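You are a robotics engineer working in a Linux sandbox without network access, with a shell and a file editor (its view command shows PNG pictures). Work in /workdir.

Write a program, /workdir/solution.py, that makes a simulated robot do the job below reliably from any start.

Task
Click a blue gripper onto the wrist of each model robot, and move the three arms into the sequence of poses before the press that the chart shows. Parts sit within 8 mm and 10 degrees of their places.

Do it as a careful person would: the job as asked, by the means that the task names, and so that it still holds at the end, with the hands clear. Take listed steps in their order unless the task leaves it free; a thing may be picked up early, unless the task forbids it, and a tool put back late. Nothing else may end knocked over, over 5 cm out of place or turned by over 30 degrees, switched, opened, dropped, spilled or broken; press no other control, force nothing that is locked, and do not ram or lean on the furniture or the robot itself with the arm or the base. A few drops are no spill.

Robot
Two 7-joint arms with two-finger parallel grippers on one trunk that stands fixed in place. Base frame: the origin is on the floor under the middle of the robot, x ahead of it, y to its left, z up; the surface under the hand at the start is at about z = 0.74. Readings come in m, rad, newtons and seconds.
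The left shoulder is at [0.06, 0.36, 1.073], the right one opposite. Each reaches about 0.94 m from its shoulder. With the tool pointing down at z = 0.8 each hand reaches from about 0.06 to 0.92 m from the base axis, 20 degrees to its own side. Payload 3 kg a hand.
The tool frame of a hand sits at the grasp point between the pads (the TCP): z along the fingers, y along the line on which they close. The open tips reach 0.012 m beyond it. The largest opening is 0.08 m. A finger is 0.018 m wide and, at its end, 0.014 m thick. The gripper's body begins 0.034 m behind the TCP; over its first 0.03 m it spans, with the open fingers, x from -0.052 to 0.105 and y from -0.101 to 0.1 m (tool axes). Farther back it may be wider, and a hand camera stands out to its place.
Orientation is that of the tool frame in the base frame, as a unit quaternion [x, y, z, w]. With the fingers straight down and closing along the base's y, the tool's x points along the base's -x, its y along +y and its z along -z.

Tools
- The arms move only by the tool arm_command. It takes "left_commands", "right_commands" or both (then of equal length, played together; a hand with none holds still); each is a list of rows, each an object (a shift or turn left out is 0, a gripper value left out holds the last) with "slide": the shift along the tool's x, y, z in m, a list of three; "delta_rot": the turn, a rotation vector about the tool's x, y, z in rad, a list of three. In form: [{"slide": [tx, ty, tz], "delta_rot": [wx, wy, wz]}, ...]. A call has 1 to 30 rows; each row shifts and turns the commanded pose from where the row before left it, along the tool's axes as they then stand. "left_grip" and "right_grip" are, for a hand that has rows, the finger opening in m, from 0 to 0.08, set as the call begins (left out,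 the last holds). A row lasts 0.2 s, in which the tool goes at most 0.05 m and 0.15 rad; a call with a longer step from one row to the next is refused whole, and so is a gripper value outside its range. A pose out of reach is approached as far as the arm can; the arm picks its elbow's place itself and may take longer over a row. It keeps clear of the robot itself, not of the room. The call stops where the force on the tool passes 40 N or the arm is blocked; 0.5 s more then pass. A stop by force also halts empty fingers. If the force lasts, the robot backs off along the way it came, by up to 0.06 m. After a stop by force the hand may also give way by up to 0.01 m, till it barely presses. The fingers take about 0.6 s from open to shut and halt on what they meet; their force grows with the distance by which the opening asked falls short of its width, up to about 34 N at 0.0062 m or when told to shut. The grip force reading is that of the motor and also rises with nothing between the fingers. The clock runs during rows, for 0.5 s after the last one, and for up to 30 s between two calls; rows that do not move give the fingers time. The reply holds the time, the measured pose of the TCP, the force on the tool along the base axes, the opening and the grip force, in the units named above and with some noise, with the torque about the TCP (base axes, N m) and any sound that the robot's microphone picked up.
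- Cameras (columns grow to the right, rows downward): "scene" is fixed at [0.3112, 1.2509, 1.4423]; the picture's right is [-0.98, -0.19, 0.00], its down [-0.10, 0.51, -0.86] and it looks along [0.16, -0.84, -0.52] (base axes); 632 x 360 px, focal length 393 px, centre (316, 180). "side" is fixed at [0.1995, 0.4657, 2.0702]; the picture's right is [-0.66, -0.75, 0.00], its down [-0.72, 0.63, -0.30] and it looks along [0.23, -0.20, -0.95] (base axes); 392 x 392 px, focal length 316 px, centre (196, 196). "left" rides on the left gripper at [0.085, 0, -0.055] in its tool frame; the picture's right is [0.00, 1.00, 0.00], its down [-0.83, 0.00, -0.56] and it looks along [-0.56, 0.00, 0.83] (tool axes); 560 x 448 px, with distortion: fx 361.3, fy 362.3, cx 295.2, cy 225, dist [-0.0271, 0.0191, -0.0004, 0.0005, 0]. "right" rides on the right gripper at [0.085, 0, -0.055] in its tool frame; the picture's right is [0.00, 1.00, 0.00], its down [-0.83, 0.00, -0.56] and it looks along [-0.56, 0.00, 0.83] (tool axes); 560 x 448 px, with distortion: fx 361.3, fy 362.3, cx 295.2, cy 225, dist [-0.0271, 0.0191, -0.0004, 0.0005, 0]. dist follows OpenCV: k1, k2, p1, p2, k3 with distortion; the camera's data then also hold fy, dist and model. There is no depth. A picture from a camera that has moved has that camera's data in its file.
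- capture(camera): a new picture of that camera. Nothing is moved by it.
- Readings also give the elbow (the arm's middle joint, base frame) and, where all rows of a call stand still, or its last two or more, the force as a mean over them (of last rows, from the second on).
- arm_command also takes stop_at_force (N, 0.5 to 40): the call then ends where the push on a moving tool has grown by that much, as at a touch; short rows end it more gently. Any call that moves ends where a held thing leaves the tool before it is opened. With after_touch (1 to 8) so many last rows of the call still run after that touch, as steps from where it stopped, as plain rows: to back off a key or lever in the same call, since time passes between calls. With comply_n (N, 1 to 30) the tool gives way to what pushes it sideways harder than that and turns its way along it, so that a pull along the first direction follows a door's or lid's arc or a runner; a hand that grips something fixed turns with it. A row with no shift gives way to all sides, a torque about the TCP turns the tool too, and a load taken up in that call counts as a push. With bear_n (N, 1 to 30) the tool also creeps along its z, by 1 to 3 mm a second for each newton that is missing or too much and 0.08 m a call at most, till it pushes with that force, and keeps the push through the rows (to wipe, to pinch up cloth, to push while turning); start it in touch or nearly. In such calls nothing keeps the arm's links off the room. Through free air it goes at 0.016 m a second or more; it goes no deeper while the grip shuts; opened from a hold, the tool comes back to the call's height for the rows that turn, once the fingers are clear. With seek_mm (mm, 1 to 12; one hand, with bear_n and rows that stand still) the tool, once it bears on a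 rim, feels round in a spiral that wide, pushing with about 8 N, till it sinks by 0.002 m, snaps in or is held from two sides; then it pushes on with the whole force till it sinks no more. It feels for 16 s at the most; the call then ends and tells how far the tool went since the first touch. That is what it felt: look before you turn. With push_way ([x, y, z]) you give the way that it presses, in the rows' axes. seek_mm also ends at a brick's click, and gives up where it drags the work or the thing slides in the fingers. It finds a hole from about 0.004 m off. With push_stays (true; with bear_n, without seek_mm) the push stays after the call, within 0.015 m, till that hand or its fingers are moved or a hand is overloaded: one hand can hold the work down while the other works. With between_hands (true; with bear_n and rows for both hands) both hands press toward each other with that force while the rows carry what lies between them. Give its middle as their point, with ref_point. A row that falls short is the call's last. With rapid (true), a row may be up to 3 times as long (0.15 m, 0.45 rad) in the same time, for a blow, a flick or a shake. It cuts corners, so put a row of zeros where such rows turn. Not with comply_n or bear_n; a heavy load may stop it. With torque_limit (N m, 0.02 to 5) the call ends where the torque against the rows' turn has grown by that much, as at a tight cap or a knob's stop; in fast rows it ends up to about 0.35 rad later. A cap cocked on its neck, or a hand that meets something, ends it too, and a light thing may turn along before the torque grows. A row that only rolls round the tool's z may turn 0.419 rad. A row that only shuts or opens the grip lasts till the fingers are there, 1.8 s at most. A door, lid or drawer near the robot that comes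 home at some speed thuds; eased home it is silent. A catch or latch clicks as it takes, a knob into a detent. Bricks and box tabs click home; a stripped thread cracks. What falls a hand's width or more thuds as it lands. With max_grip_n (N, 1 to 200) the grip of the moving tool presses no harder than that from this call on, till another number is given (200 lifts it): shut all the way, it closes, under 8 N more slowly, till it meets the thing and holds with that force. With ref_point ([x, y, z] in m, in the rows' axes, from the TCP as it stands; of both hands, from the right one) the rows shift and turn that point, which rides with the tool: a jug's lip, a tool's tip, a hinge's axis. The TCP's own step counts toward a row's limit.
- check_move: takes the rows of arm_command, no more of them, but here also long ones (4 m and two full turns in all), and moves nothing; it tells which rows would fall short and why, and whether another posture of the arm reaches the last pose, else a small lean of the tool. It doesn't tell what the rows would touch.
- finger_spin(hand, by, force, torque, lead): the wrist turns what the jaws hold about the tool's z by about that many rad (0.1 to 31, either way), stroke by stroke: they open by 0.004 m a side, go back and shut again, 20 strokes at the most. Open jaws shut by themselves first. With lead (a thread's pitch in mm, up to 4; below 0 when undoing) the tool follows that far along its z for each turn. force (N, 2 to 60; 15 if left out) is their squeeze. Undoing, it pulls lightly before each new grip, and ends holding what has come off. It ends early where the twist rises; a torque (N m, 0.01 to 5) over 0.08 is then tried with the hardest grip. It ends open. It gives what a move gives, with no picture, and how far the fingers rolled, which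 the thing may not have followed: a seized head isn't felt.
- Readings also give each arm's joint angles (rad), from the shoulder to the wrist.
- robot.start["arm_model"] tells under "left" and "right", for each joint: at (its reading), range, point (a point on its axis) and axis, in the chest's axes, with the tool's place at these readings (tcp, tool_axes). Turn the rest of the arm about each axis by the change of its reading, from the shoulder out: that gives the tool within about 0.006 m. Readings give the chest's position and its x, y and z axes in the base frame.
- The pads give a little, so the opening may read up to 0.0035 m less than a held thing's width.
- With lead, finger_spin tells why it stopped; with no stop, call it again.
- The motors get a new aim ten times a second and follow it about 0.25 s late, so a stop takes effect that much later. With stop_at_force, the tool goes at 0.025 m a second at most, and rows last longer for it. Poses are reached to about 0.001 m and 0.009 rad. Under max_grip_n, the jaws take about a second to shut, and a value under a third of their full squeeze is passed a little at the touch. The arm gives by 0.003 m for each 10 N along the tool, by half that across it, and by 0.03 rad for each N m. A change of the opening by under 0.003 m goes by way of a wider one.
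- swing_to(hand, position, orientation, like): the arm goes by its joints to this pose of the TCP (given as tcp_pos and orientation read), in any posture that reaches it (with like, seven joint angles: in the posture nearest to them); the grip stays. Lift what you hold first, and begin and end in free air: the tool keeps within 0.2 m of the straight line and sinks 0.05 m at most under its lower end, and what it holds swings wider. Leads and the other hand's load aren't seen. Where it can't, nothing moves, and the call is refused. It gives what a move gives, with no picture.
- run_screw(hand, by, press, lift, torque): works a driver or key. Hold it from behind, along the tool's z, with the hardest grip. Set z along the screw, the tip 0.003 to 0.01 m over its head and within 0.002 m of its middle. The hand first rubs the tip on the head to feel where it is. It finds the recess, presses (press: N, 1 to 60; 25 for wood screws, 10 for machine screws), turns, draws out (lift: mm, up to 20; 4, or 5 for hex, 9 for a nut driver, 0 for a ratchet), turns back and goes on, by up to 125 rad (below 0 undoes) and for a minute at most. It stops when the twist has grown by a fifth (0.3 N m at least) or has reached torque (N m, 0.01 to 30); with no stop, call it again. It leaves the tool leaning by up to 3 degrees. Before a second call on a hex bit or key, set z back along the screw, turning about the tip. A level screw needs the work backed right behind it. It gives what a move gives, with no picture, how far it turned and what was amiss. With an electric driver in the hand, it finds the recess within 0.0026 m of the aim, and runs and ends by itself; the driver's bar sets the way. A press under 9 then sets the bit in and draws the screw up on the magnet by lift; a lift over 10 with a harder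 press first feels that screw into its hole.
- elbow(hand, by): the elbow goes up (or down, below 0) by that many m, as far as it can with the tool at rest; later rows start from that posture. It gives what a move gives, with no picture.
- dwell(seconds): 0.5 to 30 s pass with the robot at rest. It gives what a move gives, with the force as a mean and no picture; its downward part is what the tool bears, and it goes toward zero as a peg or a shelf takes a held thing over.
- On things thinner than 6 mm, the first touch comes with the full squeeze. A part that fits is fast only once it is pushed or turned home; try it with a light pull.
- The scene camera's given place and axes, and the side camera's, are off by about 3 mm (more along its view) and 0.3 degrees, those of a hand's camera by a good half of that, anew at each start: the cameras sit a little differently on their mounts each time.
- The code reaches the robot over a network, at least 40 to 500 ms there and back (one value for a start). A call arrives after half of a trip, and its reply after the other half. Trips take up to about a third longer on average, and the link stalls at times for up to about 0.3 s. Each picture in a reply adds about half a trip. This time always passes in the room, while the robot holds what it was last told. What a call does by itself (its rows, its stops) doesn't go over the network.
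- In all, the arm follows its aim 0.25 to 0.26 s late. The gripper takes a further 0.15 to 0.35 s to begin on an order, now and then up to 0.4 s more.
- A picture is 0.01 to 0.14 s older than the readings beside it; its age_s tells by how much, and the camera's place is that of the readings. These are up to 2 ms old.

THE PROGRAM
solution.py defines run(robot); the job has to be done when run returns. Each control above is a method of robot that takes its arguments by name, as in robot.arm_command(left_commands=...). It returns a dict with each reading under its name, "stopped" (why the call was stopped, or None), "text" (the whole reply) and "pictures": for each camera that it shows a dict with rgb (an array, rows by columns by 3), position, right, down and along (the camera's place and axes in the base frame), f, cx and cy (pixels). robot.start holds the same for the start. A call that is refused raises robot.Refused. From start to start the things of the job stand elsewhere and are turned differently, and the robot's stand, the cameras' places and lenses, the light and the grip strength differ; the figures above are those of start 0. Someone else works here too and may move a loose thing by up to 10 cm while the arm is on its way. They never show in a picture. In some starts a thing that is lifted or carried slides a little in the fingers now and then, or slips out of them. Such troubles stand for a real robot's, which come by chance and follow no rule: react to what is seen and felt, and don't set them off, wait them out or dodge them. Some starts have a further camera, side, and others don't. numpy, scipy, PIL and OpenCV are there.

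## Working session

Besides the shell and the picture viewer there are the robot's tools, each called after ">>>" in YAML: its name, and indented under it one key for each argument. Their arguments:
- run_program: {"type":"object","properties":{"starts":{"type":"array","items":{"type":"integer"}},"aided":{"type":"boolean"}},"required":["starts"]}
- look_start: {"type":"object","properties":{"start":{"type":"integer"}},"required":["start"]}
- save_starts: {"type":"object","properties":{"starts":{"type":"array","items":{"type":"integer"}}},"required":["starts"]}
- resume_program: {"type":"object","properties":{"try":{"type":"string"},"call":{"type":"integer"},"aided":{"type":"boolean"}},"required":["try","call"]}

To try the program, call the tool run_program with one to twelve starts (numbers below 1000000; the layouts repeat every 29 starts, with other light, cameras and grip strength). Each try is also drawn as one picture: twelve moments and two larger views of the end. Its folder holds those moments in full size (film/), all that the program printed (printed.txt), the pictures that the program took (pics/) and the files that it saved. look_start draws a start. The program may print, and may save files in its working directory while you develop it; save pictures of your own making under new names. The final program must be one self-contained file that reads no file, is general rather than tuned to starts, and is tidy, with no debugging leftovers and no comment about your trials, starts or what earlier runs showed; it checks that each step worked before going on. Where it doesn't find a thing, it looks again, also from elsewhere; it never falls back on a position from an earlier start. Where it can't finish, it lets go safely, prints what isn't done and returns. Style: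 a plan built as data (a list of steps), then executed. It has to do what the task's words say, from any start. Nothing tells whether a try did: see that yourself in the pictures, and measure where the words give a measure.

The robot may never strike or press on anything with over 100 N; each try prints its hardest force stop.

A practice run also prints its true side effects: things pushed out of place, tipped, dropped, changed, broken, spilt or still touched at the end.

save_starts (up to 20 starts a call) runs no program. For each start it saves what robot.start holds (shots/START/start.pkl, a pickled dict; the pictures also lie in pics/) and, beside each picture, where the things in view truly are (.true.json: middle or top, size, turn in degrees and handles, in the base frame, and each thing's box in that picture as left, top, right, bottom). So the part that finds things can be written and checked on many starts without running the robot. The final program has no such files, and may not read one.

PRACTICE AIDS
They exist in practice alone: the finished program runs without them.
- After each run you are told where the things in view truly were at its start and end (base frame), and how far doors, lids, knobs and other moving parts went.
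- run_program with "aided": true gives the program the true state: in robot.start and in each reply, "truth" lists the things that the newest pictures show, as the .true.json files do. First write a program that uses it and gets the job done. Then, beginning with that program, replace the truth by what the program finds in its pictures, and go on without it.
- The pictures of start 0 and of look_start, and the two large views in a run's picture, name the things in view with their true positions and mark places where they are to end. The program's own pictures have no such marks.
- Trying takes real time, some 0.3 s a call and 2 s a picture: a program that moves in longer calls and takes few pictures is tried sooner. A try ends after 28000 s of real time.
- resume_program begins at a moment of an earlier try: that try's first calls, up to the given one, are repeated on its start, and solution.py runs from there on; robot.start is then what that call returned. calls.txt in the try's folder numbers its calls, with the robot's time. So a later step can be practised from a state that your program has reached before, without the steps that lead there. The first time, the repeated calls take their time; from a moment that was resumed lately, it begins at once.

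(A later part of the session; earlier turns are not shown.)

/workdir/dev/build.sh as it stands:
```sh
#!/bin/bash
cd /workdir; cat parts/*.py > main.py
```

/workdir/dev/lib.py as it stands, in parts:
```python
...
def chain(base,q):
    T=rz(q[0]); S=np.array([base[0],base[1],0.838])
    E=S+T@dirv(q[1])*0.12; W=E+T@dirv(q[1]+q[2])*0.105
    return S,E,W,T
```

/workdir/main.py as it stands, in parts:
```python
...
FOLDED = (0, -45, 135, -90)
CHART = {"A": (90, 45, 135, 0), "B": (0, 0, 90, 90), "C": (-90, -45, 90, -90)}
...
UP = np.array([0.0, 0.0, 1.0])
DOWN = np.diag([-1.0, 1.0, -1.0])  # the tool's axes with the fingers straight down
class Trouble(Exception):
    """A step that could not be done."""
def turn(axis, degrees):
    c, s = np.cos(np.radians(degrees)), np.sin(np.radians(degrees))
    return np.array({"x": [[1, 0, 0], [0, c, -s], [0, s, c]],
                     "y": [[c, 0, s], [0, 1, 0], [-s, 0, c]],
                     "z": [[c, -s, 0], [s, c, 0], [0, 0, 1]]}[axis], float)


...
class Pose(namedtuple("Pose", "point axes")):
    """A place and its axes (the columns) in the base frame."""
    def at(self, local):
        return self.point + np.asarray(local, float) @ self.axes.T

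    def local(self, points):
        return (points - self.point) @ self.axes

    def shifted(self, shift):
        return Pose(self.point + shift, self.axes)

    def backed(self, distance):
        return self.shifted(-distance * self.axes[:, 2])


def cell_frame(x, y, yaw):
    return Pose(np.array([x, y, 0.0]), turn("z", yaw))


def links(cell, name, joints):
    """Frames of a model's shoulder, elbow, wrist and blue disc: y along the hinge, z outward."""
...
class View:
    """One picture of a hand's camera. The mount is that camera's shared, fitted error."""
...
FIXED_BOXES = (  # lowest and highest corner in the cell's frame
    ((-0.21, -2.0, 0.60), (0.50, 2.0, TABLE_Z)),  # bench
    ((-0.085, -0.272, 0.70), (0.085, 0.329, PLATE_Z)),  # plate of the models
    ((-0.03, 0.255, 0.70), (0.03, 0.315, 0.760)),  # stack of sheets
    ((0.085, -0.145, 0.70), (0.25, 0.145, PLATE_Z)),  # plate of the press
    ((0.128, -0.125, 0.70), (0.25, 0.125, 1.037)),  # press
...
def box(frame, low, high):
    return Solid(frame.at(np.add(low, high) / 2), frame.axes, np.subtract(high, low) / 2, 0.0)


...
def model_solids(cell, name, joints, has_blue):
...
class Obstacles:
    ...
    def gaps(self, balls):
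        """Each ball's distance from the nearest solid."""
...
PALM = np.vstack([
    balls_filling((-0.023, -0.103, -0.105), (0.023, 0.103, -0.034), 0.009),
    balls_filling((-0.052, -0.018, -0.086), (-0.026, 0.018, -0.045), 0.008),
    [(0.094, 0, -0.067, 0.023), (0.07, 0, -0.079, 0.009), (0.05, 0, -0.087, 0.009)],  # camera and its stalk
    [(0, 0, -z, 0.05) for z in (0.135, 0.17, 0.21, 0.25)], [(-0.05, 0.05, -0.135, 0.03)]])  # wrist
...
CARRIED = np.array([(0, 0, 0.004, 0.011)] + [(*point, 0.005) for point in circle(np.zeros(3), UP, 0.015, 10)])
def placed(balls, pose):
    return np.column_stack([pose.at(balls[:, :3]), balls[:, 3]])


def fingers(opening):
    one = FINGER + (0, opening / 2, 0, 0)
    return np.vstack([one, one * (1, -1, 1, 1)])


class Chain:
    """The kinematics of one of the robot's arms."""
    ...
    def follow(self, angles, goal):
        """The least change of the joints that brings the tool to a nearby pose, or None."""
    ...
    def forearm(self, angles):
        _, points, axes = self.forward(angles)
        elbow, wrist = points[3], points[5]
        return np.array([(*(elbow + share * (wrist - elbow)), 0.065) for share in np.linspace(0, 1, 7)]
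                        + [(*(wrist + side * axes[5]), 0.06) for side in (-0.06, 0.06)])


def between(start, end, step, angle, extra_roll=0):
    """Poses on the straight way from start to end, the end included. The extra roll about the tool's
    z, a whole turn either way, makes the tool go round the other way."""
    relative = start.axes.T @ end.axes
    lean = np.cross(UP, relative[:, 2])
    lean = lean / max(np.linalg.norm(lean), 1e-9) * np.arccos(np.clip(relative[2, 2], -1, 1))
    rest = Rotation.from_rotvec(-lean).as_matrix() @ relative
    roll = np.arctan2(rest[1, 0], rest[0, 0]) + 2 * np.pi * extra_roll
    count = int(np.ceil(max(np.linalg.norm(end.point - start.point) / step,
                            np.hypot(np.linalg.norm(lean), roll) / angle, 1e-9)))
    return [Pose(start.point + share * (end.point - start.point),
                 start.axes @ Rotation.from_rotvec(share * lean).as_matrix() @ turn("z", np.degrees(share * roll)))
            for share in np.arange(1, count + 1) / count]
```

View /workdir/v/a.png

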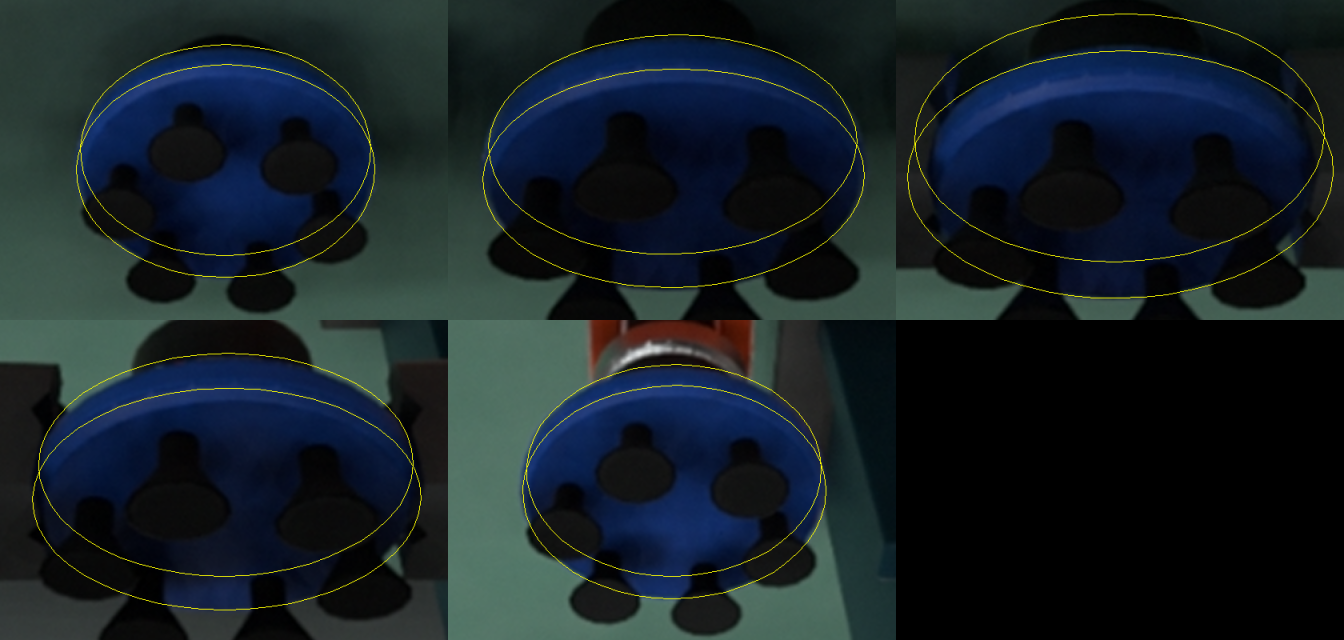

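```bash
cd /workdir; sed -i '/print("coarse"/d' parts/20_vision.py
cat > parts/40_arm.py <<'E'
# ---------------------------------------------------------------------------------------------
# Moving
# ---------------------------------------------------------------------------------------------

MAX_ROWS = 30
FREE_GAP = 0.015  # kept from everything on the way through the air
TRAVEL_HEIGHTS = (0.0, 0.86, 1.09, 1.15, 1.24)
PARKING = {"left": Pose(np.array([0.35, 0.62, 1.15]), DOWN), "right": Pose(np.array([0.35, -0.5, 1.15]), DOWN)}


def distance_between(first, second):
    """How far two poses are apart, in m and in degrees."""
    return (np.linalg.norm(first.point - second.point),
            np.degrees(np.linalg.norm(cv2.Rodrigues(first.axes.T @ second.axes)[0])))


def rows_through(start, poses):
    return [{"slide": a.local(b.point).tolist(), "delta_rot": Rotation.from_matrix(a.axes.T @ b.axes).as_rotvec().tolist()}
            for a, b in zip([start] + poses, poses)]


class Arm:
    """One arm with its hand and camera. Both arms share the newest readings."""

    def __init__(self, robot, hand, readings):
        self.robot, self.hand, self.readings = robot, hand, readings
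        chest = Pose(np.array(readings["chest position"], float), np.array(readings["chest axes"], float).T)
        self.chain = Chain(readings["arm_model"][hand], chest)
        self.mount = np.zeros(6)
        camera = View(readings["pictures"][hand], hand, self.mount).given
        self.camera = Pose(self.pose.local(camera.point), self.pose.axes.T @ camera.axes)
        self.loaded = False

    def read(self, name):
        return np.array(self.readings[f"{self.hand}_{name}"], float)

    @property
    def pose(self):
        return Pose(self.read("tcp_pos"), Rotation.from_quat(self.read("orientation")).as_matrix())

    def command(self, rows, opening=None, **options):
        options[f"{self.hand}_commands"] = rows
        if opening is not None:
            options[f"{self.hand}_grip"] = opening
        reply = self.robot.arm_command(**options)
        self.readings.update(reply)
        return reply

    def move(self, poses, **options):
        """Goes through the poses, which lie a row apart."""
        for first in range(0, len(poses), MAX_ROWS - 1):
            part = poses[first:first + MAX_ROWS - 1]
            reply = self.command(rows_through(self.pose, part) + [{}], **options)
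            shift, angle = distance_between(self.pose, part[-1])
            if reply["stopped"] or shift > 0.014 or angle > 3:
                raise Trouble(f"the {self.hand} hand did not arrive ({reply['stopped'] or 'it fell short'})")

    def settle(self, goal):
        for _ in range(3):
            shift, angle = distance_between(self.pose, goal)
            if shift < 0.0005 and angle < 0.6:
                return
            self.move(between(self.pose, goal, 0.01, 0.06))

    def feel_to(self, goal, force=8):
        """Goes slowly, and stops at a touch."""
        self.move(between(self.pose, goal, 0.005, 0.05), stop_at_force=force)

    def grip(self, opening):
        self.command([{}], opening)
        return float(self.read("opening"))

    def look(self):
        reply = self.robot.capture(camera=self.hand)
        self.readings.update(reply)
        return View(reply["pictures"][self.hand], self.hand, self.mount)

    def viewing(self, target, yaw, distance, lean=0):
        """The tool's pose at which the camera looks at the target."""
        axes = turn("z", yaw) @ turn("y", lean) @ DOWN
        return Pose(target - axes @ self.camera.at([0, 0, distance]), axes)

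    def hand_balls(self):
        return np.vstack([PALM, fingers(self.read("opening"))] + [CARRIED] * self.loaded)

    def trace(self, angles, poses, obstacles, gap):
        """The joints after following the poses, or None if one is out of reach or the forearm too near."""
        for pose in poses:
            angles = self.chain.follow(angles, pose)
            if angles is None or obstacles.gaps(self.chain.forearm(angles)).min() < gap:
                return None
        return angles

    def ways_to(self, goal):
        """Ways from here, the shortest first: straight, or up, across and down, rolling either way."""
        start = self.pose
        corner_lists = [[]]
        for height in sorted({max(h, start.point[2], goal.point[2]) for h in TRAVEL_HEIGHTS}):
            corner_lists.append([pose.shifted((height - pose.point[2]) * UP) for pose in (start, goal)])
        roll = roll_between(start, goal)[1]
        for extra_roll, corners in itertools.product((0, -np.sign(roll)) if abs(roll) > 0.5 else (0,), corner_lists):
            stops = [start] + corners + [goal]
            yield [pose for leg, (a, b) in enumerate(zip(stops, stops[1:]))
                   for pose in between(a, b, 0.03, 0.1, extra_roll * (leg == len(corners) // 2))]

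    def route(self, work, obstacles):
        """A clear way to the first of these poses, after which the arm can go through the others too."""
        hand = self.hand_balls()
        ends = [np.minimum(obstacles.gaps(placed(hand, pose)) - 0.003, FREE_GAP) for pose in (self.pose, work[0])]
        for way in self.ways_to(work[0]):
            if all(np.all(obstacles.gaps(placed(hand, pose)) >= np.minimum(*ends)) for pose in way):
                angles = self.trace(self.read("joint angles"), way + work, obstacles, FREE_GAP / 2)
                if angles is not None and self.confirms(way + work):
                    return way
        return None

    def confirms(self, poses):
        stride = len(poses) // (MAX_ROWS - 1) + 1
        rows = rows_through(self.pose, poses[stride - 1::stride] + poses[-1:])
        try:
            return "fall short" not in self.robot.check_move(**{f"{self.hand}_commands": rows})["text"]
        except self.robot.Refused:
            return False


E
python3 - <<'E'
import re
p='/workdir/parts/30_space.py'; s=open(p).read()
i=s.index('def between(')
s=s[:i]+'''def roll_between(start, end):
    """The turn from start to end as a lean (a rotation vector) and then a roll about the tool's z."""
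    relative = start.axes.T @ end.axes
    lean = np.cross(UP, relative[:, 2])
    lean = lean / max(np.linalg.norm(lean), 1e-9) * np.arctan2(np.linalg.norm(lean), relative[2, 2])
    rest = Rotation.from_rotvec(-lean).as_matrix() @ relative
    return lean, np.arctan2(rest[1, 0], rest[0, 0])


def between(start, end, step, angle, extra_roll=0):
    """Poses on the straight way from start to end, the end included. The extra roll, a whole turn
    either way, makes the tool go round the other way."""
    lean, roll = roll_between(start, end)
    roll += 2 * np.pi * extra_roll
    count = int(np.ceil(max(np.linalg.norm(end.point - start.point) / step,
                            np.hypot(np.linalg.norm(lean), roll) / angle, 1e-9)))
    return [Pose(start.point + share * (end.point - start.point),
                 start.axes @ Rotation.from_rotvec(share * lean).as_matrix() @ turn("z", np.degrees(share * roll)))
            for share in np.arange(1, count + 1) / count]


'''
open(p,'w').write(s)
E
cat > parts/50_grasps.py <<'E'
# ---------------------------------------------------------------------------------------------
# Grasps on a model. A handle is held across its hinge and carries the joints before it along.
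# ---------------------------------------------------------------------------------------------

Handle = namedtuple("Handle", "point frame solids width depths tilt_step")
HANDLES = {  # indices into links() and model_solids()
    "elbow": Handle(point=1, frame=0, solids=(3,), width=0.0366, depths=(0.004, 0.011), tilt_step=11.25),
    "wrist": Handle(point=2, frame=1, solids=(4,), width=0.0256, depths=(0.001, 0.006), tilt_step=11.25),
    "gripper": Handle(point=3, frame=3, solids=(7,), width=0.0390, depths=(0.0,), tilt_step=22.5),
}
APPROACH = 0.045
FINGER_PLAY = 0.018  # the open fingers' gap beyond the width of what they are to hold
WORK_GAP = 0.003

Stroke = namedtuple("Stroke", "poses merit")


def handle_pose(cell, name, joints, handle):
    frames = links(cell, name, joints)
    return Pose(frames[handle.point].point, frames[handle.frame].axes)


def stroke_options(cell, name, handle, start, goal, others):
    """The tool's paths that take the handle from start to goal clear of everything, the best first."""
    sweep = np.abs(np.cumsum(np.subtract(goal, start)[1:])).max(), np.abs(np.subtract(goal, start)).max()
    path = np.linspace(start, goal, int(max(*sweep, 1) / 2.5) + 2)
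    handles = [handle_pose(cell, name, joints, handle) for joints in path]
    checked = np.unique(np.linspace(0, len(path) - 1, 9).astype(int))
    solids = {index: model_solids(cell, name, path[index], True) for index in checked}
    everything = {index: Obstacles(others + solids[index]) for index in checked}
    unheld = {index: Obstacles(others + [s for k, s in enumerate(solids[index]) if k not in handle.solids])
              for index in checked}
    open_hand, shut = np.vstack([PALM, fingers(handle.width + FINGER_PLAY)]), fingers(handle.width)
    options = []
    for tilt, flip, depth in itertools.product(np.arange(-180, 180, handle.tilt_step), (0, 180), handle.depths):
        relative = turn("y", tilt) @ DOWN @ turn("z", flip)
        poses = [Pose(pose.point, pose.axes @ relative).backed(depth) for pose in handles]
        lean = max(np.degrees(np.arccos(np.clip(-pose.axes[2, 2], -1, 1))) for pose in poses)
        if lean > 70:
            continue
        gap = min([everything[i].gaps(placed(PALM, poses[i])).min() for i in checked]
                  + [unheld[i].gaps(placed(shut, poses[i])).min() + 0.004 for i in checked]
                  + [everything[i].gaps(placed(open_hand, poses[i].backed(back))).min()
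                     for i in checked[[0, -1]] for back in np.linspace(0, APPROACH, 4)])
        if gap > WORK_GAP:
            options.append(Stroke(poses, min(gap, 0.008) - 0.0001 * lean))
    return sorted(options, key=lambda option: -option.merit)


E
cat > dev/t_stroke.py <<'E'
import sys,time; sys.path.insert(0,'.')
from main import *
import main as M
cell=cell_frame(0.5,0.2,0)
ST={"A":[("gripper",(0,-45,135,-45)),("gripper",(0,-45,135,0)),("elbow",(0,0,135,0)),("elbow",(90,0,135,0)),("elbow",(90,45,135,0))],
"B":[("gripper",(0,-45,90,0)),("gripper",(0,-45,45,90)),("wrist",(0,-45,90,90)),("elbow",(0,0,90,90))],
"C":[("elbow",(-90,-45,135,-90)),("gripper",(-90,-45,90,-90))]}
M.WORK_GAP=-0.02
for order in sys.argv[1:]:
  P={n:FOLDED for n in 'ABC'}
  for n in order:
    for h,g in ST[n]:
        others=[box(cell,*b) for b in FIXED_BOXES]+[s for m in 'ABC' if m!=n for s in model_solids(cell,m,P[m],True)]
        t=time.time(); O=stroke_options(cell,n,HANDLES[h],P[n],g,others)
        def d(o):
            a=[(p.axes.T@(cell.axes@turn('z',j[0])))for p,j in ((o.poses[0],P[n]),(o.poses[-1],g))]
            l=[np.degrees(np.arctan2(-x[2,0],-x[2,2])) for x in a]; lean=max(map(abs,l))
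            return '%s%+.0f..%+.0f g%.1f'%('f' if a[0][1,1]<0 else 'n',l[0],l[1],(o.merit+0.0001*lean)*1000)
        print(n,h,g,'%.1fs'%(time.time()-t),' | '.join(d(o) for o in O[:7])); P[n]=g
E
dev/build.sh; python3 dev/t_stroke.py ABC CBA
```

```text
A gripper (0, -45, 135, -45) 0.1s f-45..-0 g5.3 | n-23..+22 g-0.8 | f-68..-23 g-4.9
A gripper (0, -45, 135, 0) 0.2s f-45..-0 g-6.1 | f-68..-23 g-16.3
A elbow (0, 0, 135, 0) 0.7s n-22..+23 g8.0 | n-22..+23 g8.0 | f-22..+23 g8.0 | f-22..+23 g8.0 | n-34..+11 g8.0 | n-34..+11 g8.0 | f-34..+11 g8.0
A elbow (90, 0, 135, 0) 1.0s n-0..-0 g8.0 | n-0..-0 g8.0 | f-0..-0 g8.0 | f-0..-0 g8.0 | n-11..-11 g8.0 | n-11..-11 g8.0 | f-11..-11 g8.0
A elbow (90, 45, 135, 0) 0.7s n-23..+22 g8.0 | f-23..+22 g8.0 | n-34..+11 g8.0 | f-34..+11 g8.0 | n-11..+34 g8.0 | n-11..+34 g8.0 | f-11..+34 g8.0
B gripper (0, -45, 90, 0) 0.2s n-23..+22 g8.0 | f-45..-0 g8.0 | n-0..+45 g7.8 | f-68..-23 g-4.9 | f-23..+22 g-19.4
B gripper (0, -45, 45, 90) 0.2s n-23..+23 g8.0 | f-23..+23 g8.0 | n-45..-0 g8.0 | f-45..-0 g8.0 | n-0..+45 g8.0 | f-68..-23 g8.0 | f-0..+45 g1.2
B wrist (0, -45, 90, 90) 0.6s n-23..+22 g4.8 | n-23..+22 g4.8 | n-11..+34 g4.8 | n-34..+11 g4.8 | f-34..+11 g4.8 | n-34..+11 g4.8 | f-34..+11 g4.8
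B elbow (0, 0, 90, 90) 0.4s n-34..+11 g8.0 | n-34..+11 g8.0 | n-45..-0 g8.0 | n-45..-0 g8.0 | f-45..-0 g7.0 | f-45..-0 g7.0 | n-56..-11 g8.0
C elbow (-90, -45, 135, -90) 0.6s f-11..-11 g8.0 | f-11..-11 g8.0 | n+11..+11 g8.0 | n+11..+11 g8.0 | f-22..-22 g8.0 | f-22..-22 g8.0 | n+23..+23 g7.2
C gripper (-90, -45, 90, -90) 0.1s n+23..-22 g8.0 | f+23..-22 g8.0 | n-0..-45 g8.0 | f-0..-45 g8.0 | n+45..+0 g8.0 | f+45..+0 g8.0 | f-23..-68 g8.0
C elbow (-90, -45, 135, -90) 0.6s f-11..-11 g8.0 | f-11..-11 g8.0 | n+11..+11 g8.0 | n+11..+11 g8.0 | f-22..-22 g8.0 | f-22..-22 g8.0 | n+0..+0 g5.5
C gripper (-90, -45, 90, -90) 0.1s n+23..-22 g8.0 | f+23..-22 g8.0 | n-0..-45 g8.0 | f-0..-45 g8.0 | n+45..+0 g8.0 | f+45..+0 g8.0 | f-23..-68 g8.0
B gripper (0, -45, 90, 0) 0.1s n-23..+22 g8.0 | f-45..-0 g8.0 | n-0..+45 g7.8 | f-68..-23 g-4.9 | f-23..+22 g-19.4
B gripper (0, -45, 45, 90) 0.1s n-23..+23 g8.0 | f-23..+23 g8.0 | n-45..-0 g8.0 | f-45..-0 g8.0 | n-0..+45 g8.0 | f-68..-23 g8.0 | f-0..+45 g1.2
B wrist (0, -45, 90, 90) 0.4s n-23..+22 g4.8 | n-23..+22 g4.8 | n-11..+34 g4.8 | n-34..+11 g4.8 | f-34..+11 g4.8 | n-34..+11 g4.8 | f-34..+11 g4.8
B elbow (0, 0, 90, 90) 0.4s n-34..+11 g8.0 | n-34..+11 g8.0 | n-45..-0 g8.0 | n-45..-0 g8.0 | f-45..-0 g7.0 | f-45..-0 g7.0 | n-56..-11 g8.0
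A gripper (0, -45, 135, -45) 0.1s f-45..-0 g5.3 | n-23..+22 g-0.8 | f-68..-23 g-4.9
A gripper (0, -45, 135, 0) 0.1s f-45..-0 g-6.1 | f-68..-23 g-16.3
A elbow (0, 0, 135, 0) 0.4s n-22..+23 g8.0 | n-22..+23 g8.0 | f-22..+23 g8.0 | f-22..+23 g8.0 | n-34..+11 g8.0 | n-34..+11 g8.0 | f-34..+11 g8.0
A elbow (90, 0, 135, 0) 0.6s n-0..-0 g8.0 | n-0..-0 g8.0 | f-0..-0 g8.0 | f-0..-0 g8.0 | n-11..-11 g8.0 | n-11..-11 g8.0 | f-11..-11 g8.0
A elbow (90, 45, 135, 0) 0.4s n-23..+22 g8.0 | f-23..+22 g8.0 | n-34..+11 g8.0 | f-34..+11 g8.0 | n-11..+34 g8.0 | n-11..+34 g8.0 | f-11..+34 g8.0
```

```bash
cd /workdir; cat > dev/t_stroke.py <<'E'
import sys,time; sys.path.insert(0,'.')
from main import *
import main as M
cell=cell_frame(0.5,0.2,0)
M.WORK_GAP=-0.02
def show(n,seq,P):
    P=dict(P); print('--',n)
    for h,g in seq:
        others=[box(cell,*b) for b in FIXED_BOXES]+[s for m in 'ABC' if m!=n for s in model_solids(cell,m,P[m],True)]
        O=stroke_options(cell,n,HANDLES[h],P[n],g,others)
        def d(o):
            a=[(p.axes.T@(cell.axes@turn('z',j[0])))for p,j in ((o.poses[0],P[n]),(o.poses[-1],g))]
            l=[np.degrees(np.arctan2(-x[2,0],-x[2,2])) for x in a]; lean=max(map(abs,l))
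            return '%s%+.0f..%+.0f g%.1f'%('f' if a[0][1,1]<0 else 'n',l[0],l[1],(o.merit+0.0001*lean)*1000)
        print(n,h,g,' | '.join(list(dict.fromkeys(d(o) for o in O))[:6])); P[n]=g
F={n:FOLDED for n in 'ABC'}
show('A',[("elbow",(90,-45,135,-90)),("gripper",(90,-45,135,-45)),("gripper",(90,-45,135,0)),("elbow",(90,0,135,0)),("elbow",(90,45,135,0))],F)
show('A',[("elbow",(0,0,135,-90)),("elbow",(90,0,135,-90)),("gripper",(90,0,135,-45)),("gripper",(90,0,135,0)),("elbow",(90,45,135,0))],F)
show('A',[("elbow",(90,-45,135,-90)),("gripper",(90,-45,90,0)),("wrist",(90,-45,135,0)),("elbow",(90,0,135,0)),("elbow",(90,45,135,0))],F)
show('B',[("gripper",(0,-45,90,0)),("gripper",(0,-45,45,90)),("wrist",(0,0,45,90)),("wrist",(0,0,90,90))],F)
show('B',[("gripper",(0,-45,90,0)),("gripper",(0,-45,45,90)),("wrist",(0,-45,90,90)),("elbow",(0,0,90,90))],{**F,'A':CHART['A']})
E
python3 dev/t_stroke.py
```

```text
-- A
A elbow (90, -45, 135, -90) f-11..-11 g8.0 | n+11..+11 g8.0 | f-22..-22 g8.0 | n+0..+0 g5.5 | n+23..+23 g7.2 | n+23..+23 g7.0
A gripper (90, -45, 135, -45) n-23..+22 g8.0 | f-23..+22 g8.0 | f-45..-0 g8.0 | n-0..+45 g8.0 | f-0..+45 g8.0 | n+23..+68 g8.0
A gripper (90, -45, 135, 0) n-23..+23 g8.0 | f-23..+23 g8.0 | f-45..+0 g8.0 | n-0..+45 g8.0 | f-0..+45 g8.0 | n+22..+68 g8.0
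A elbow (90, 0, 135, 0) f-22..+23 g8.0 | f-11..+34 g8.0 | f+0..+45 g8.0 | n+11..+56 g8.0 | f+11..+56 g8.0 | n+23..+68 g8.0
A elbow (90, 45, 135, 0) n-23..+22 g8.0 | f-23..+22 g8.0 | n-34..+11 g8.0 | f-34..+11 g8.0 | n-11..+34 g8.0 | f-11..+34 g8.0
-- A
A elbow (0, 0, 135, -90) n-22..+23 g8.0 | f-22..+23 g8.0 | n-34..+11 g8.0 | f-34..+11 g8.0 | n-11..+34 g8.0 | n-45..-0 g8.0
A elbow (90, 0, 135, -90) n-0..-0 g8.0 | f-0..-0 g8.0 | n-11..-11 g8.0 | f-11..-11 g8.0 | n+11..+11 g8.0 | f+11..+11 g8.0
A gripper (90, 0, 135, -45) f-0..+45 g8.0 | n+22..+68 g8.0 | f+22..+68 g8.0 | f-23..+23 g-4.9
A gripper (90, 0, 135, 0) f+0..+45 g8.0 | n+23..+68 g8.0 | f+23..+68 g8.0 | f-23..+22 g-16.3
A elbow (90, 45, 135, 0) n-23..+22 g8.0 | f-23..+22 g8.0 | n-34..+11 g8.0 | f-34..+11 g8.0 | n-11..+34 g8.0 | f-11..+34 g8.0
-- A
A elbow (90, -45, 135, -90) f-11..-11 g8.0 | n+11..+11 g8.0 | f-22..-22 g8.0 | n+0..+0 g5.5 | n+23..+23 g7.2 | n+23..+23 g7.0
A gripper (90, -45, 90, 0) n-23..+22 g8.0 | f-23..+22 g8.0 | f-45..-0 g8.0 | n-0..+45 g8.0 | f-0..+45 g8.0 | n+23..+68 g8.0
A wrist (90, -45, 135, 0) n-23..+23 g4.8 | f-23..+23 g4.8 | n-34..+11 g4.8 | f-34..+11 g4.8 | n-11..+34 g4.0 | f-11..+34 g4.0
A elbow (90, 0, 135, 0) f-22..+23 g8.0 | f-11..+34 g8.0 | f+0..+45 g8.0 | n+11..+56 g8.0 | f+11..+56 g8.0 | n+23..+68 g8.0
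A elbow (90, 45, 135, 0) n-23..+22 g8.0 | f-23..+22 g8.0 | n-34..+11 g8.0 | f-34..+11 g8.0 | n-11..+34 g8.0 | f-11..+34 g8.0
-- B
B gripper (0, -45, 90, 0) n-23..+22 g8.0 | f-45..-0 g8.0 | n-0..+45 g7.8 | f-68..-23 g-4.9 | f-23..+22 g-19.4
B gripper (0, -45, 45, 90) n-23..+23 g8.0 | f-23..+23 g8.0 | n-45..-0 g8.0 | f-45..-0 g8.0 | n-0..+45 g8.0 | f-68..-23 g8.0
B wrist (0, 0, 45, 90) n-23..+22 g4.8 | n-34..+11 g4.8 | f-34..+11 g4.8 | n-45..-0 g4.8 | f-45..-0 g4.8 | n-56..-11 g4.8
B wrist (0, 0, 90, 90) f-68..-23 g-8.6 | n-68..-23 g-12.5 | f-68..-23 g-13.2 | n-68..-23 g-17.5 | f-56..-11 g-19.1 | f-56..-11 g-19.9
-- B
B gripper (0, -45, 90, 0) n-23..+22 g8.0 | f-45..-0 g8.0 | n-0..+45 g7.8 | f-68..-23 g-4.9 | f-23..+22 g-19.4
B gripper (0, -45, 45, 90) n-23..+23 g8.0 | f-23..+23 g8.0 | n-45..-0 g8.0 | f-45..-0 g8.0 | n-0..+45 g8.0 | f-68..-23 g8.0
B wrist (0, -45, 90, 90) n-23..+22 g4.8 | n-11..+34 g4.8 | n-34..+11 g4.8 | f-34..+11 g4.8 | n-45..-0 g4.8 | f-45..-0 g4.8
B elbow (0, 0, 90, 90) n-34..+11 g8.0 | n-45..-0 g8.0 | f-45..-0 g7.0 | n-56..-11 g8.0 | f-56..-11 g8.0 | n-22..+23 g4.6
```

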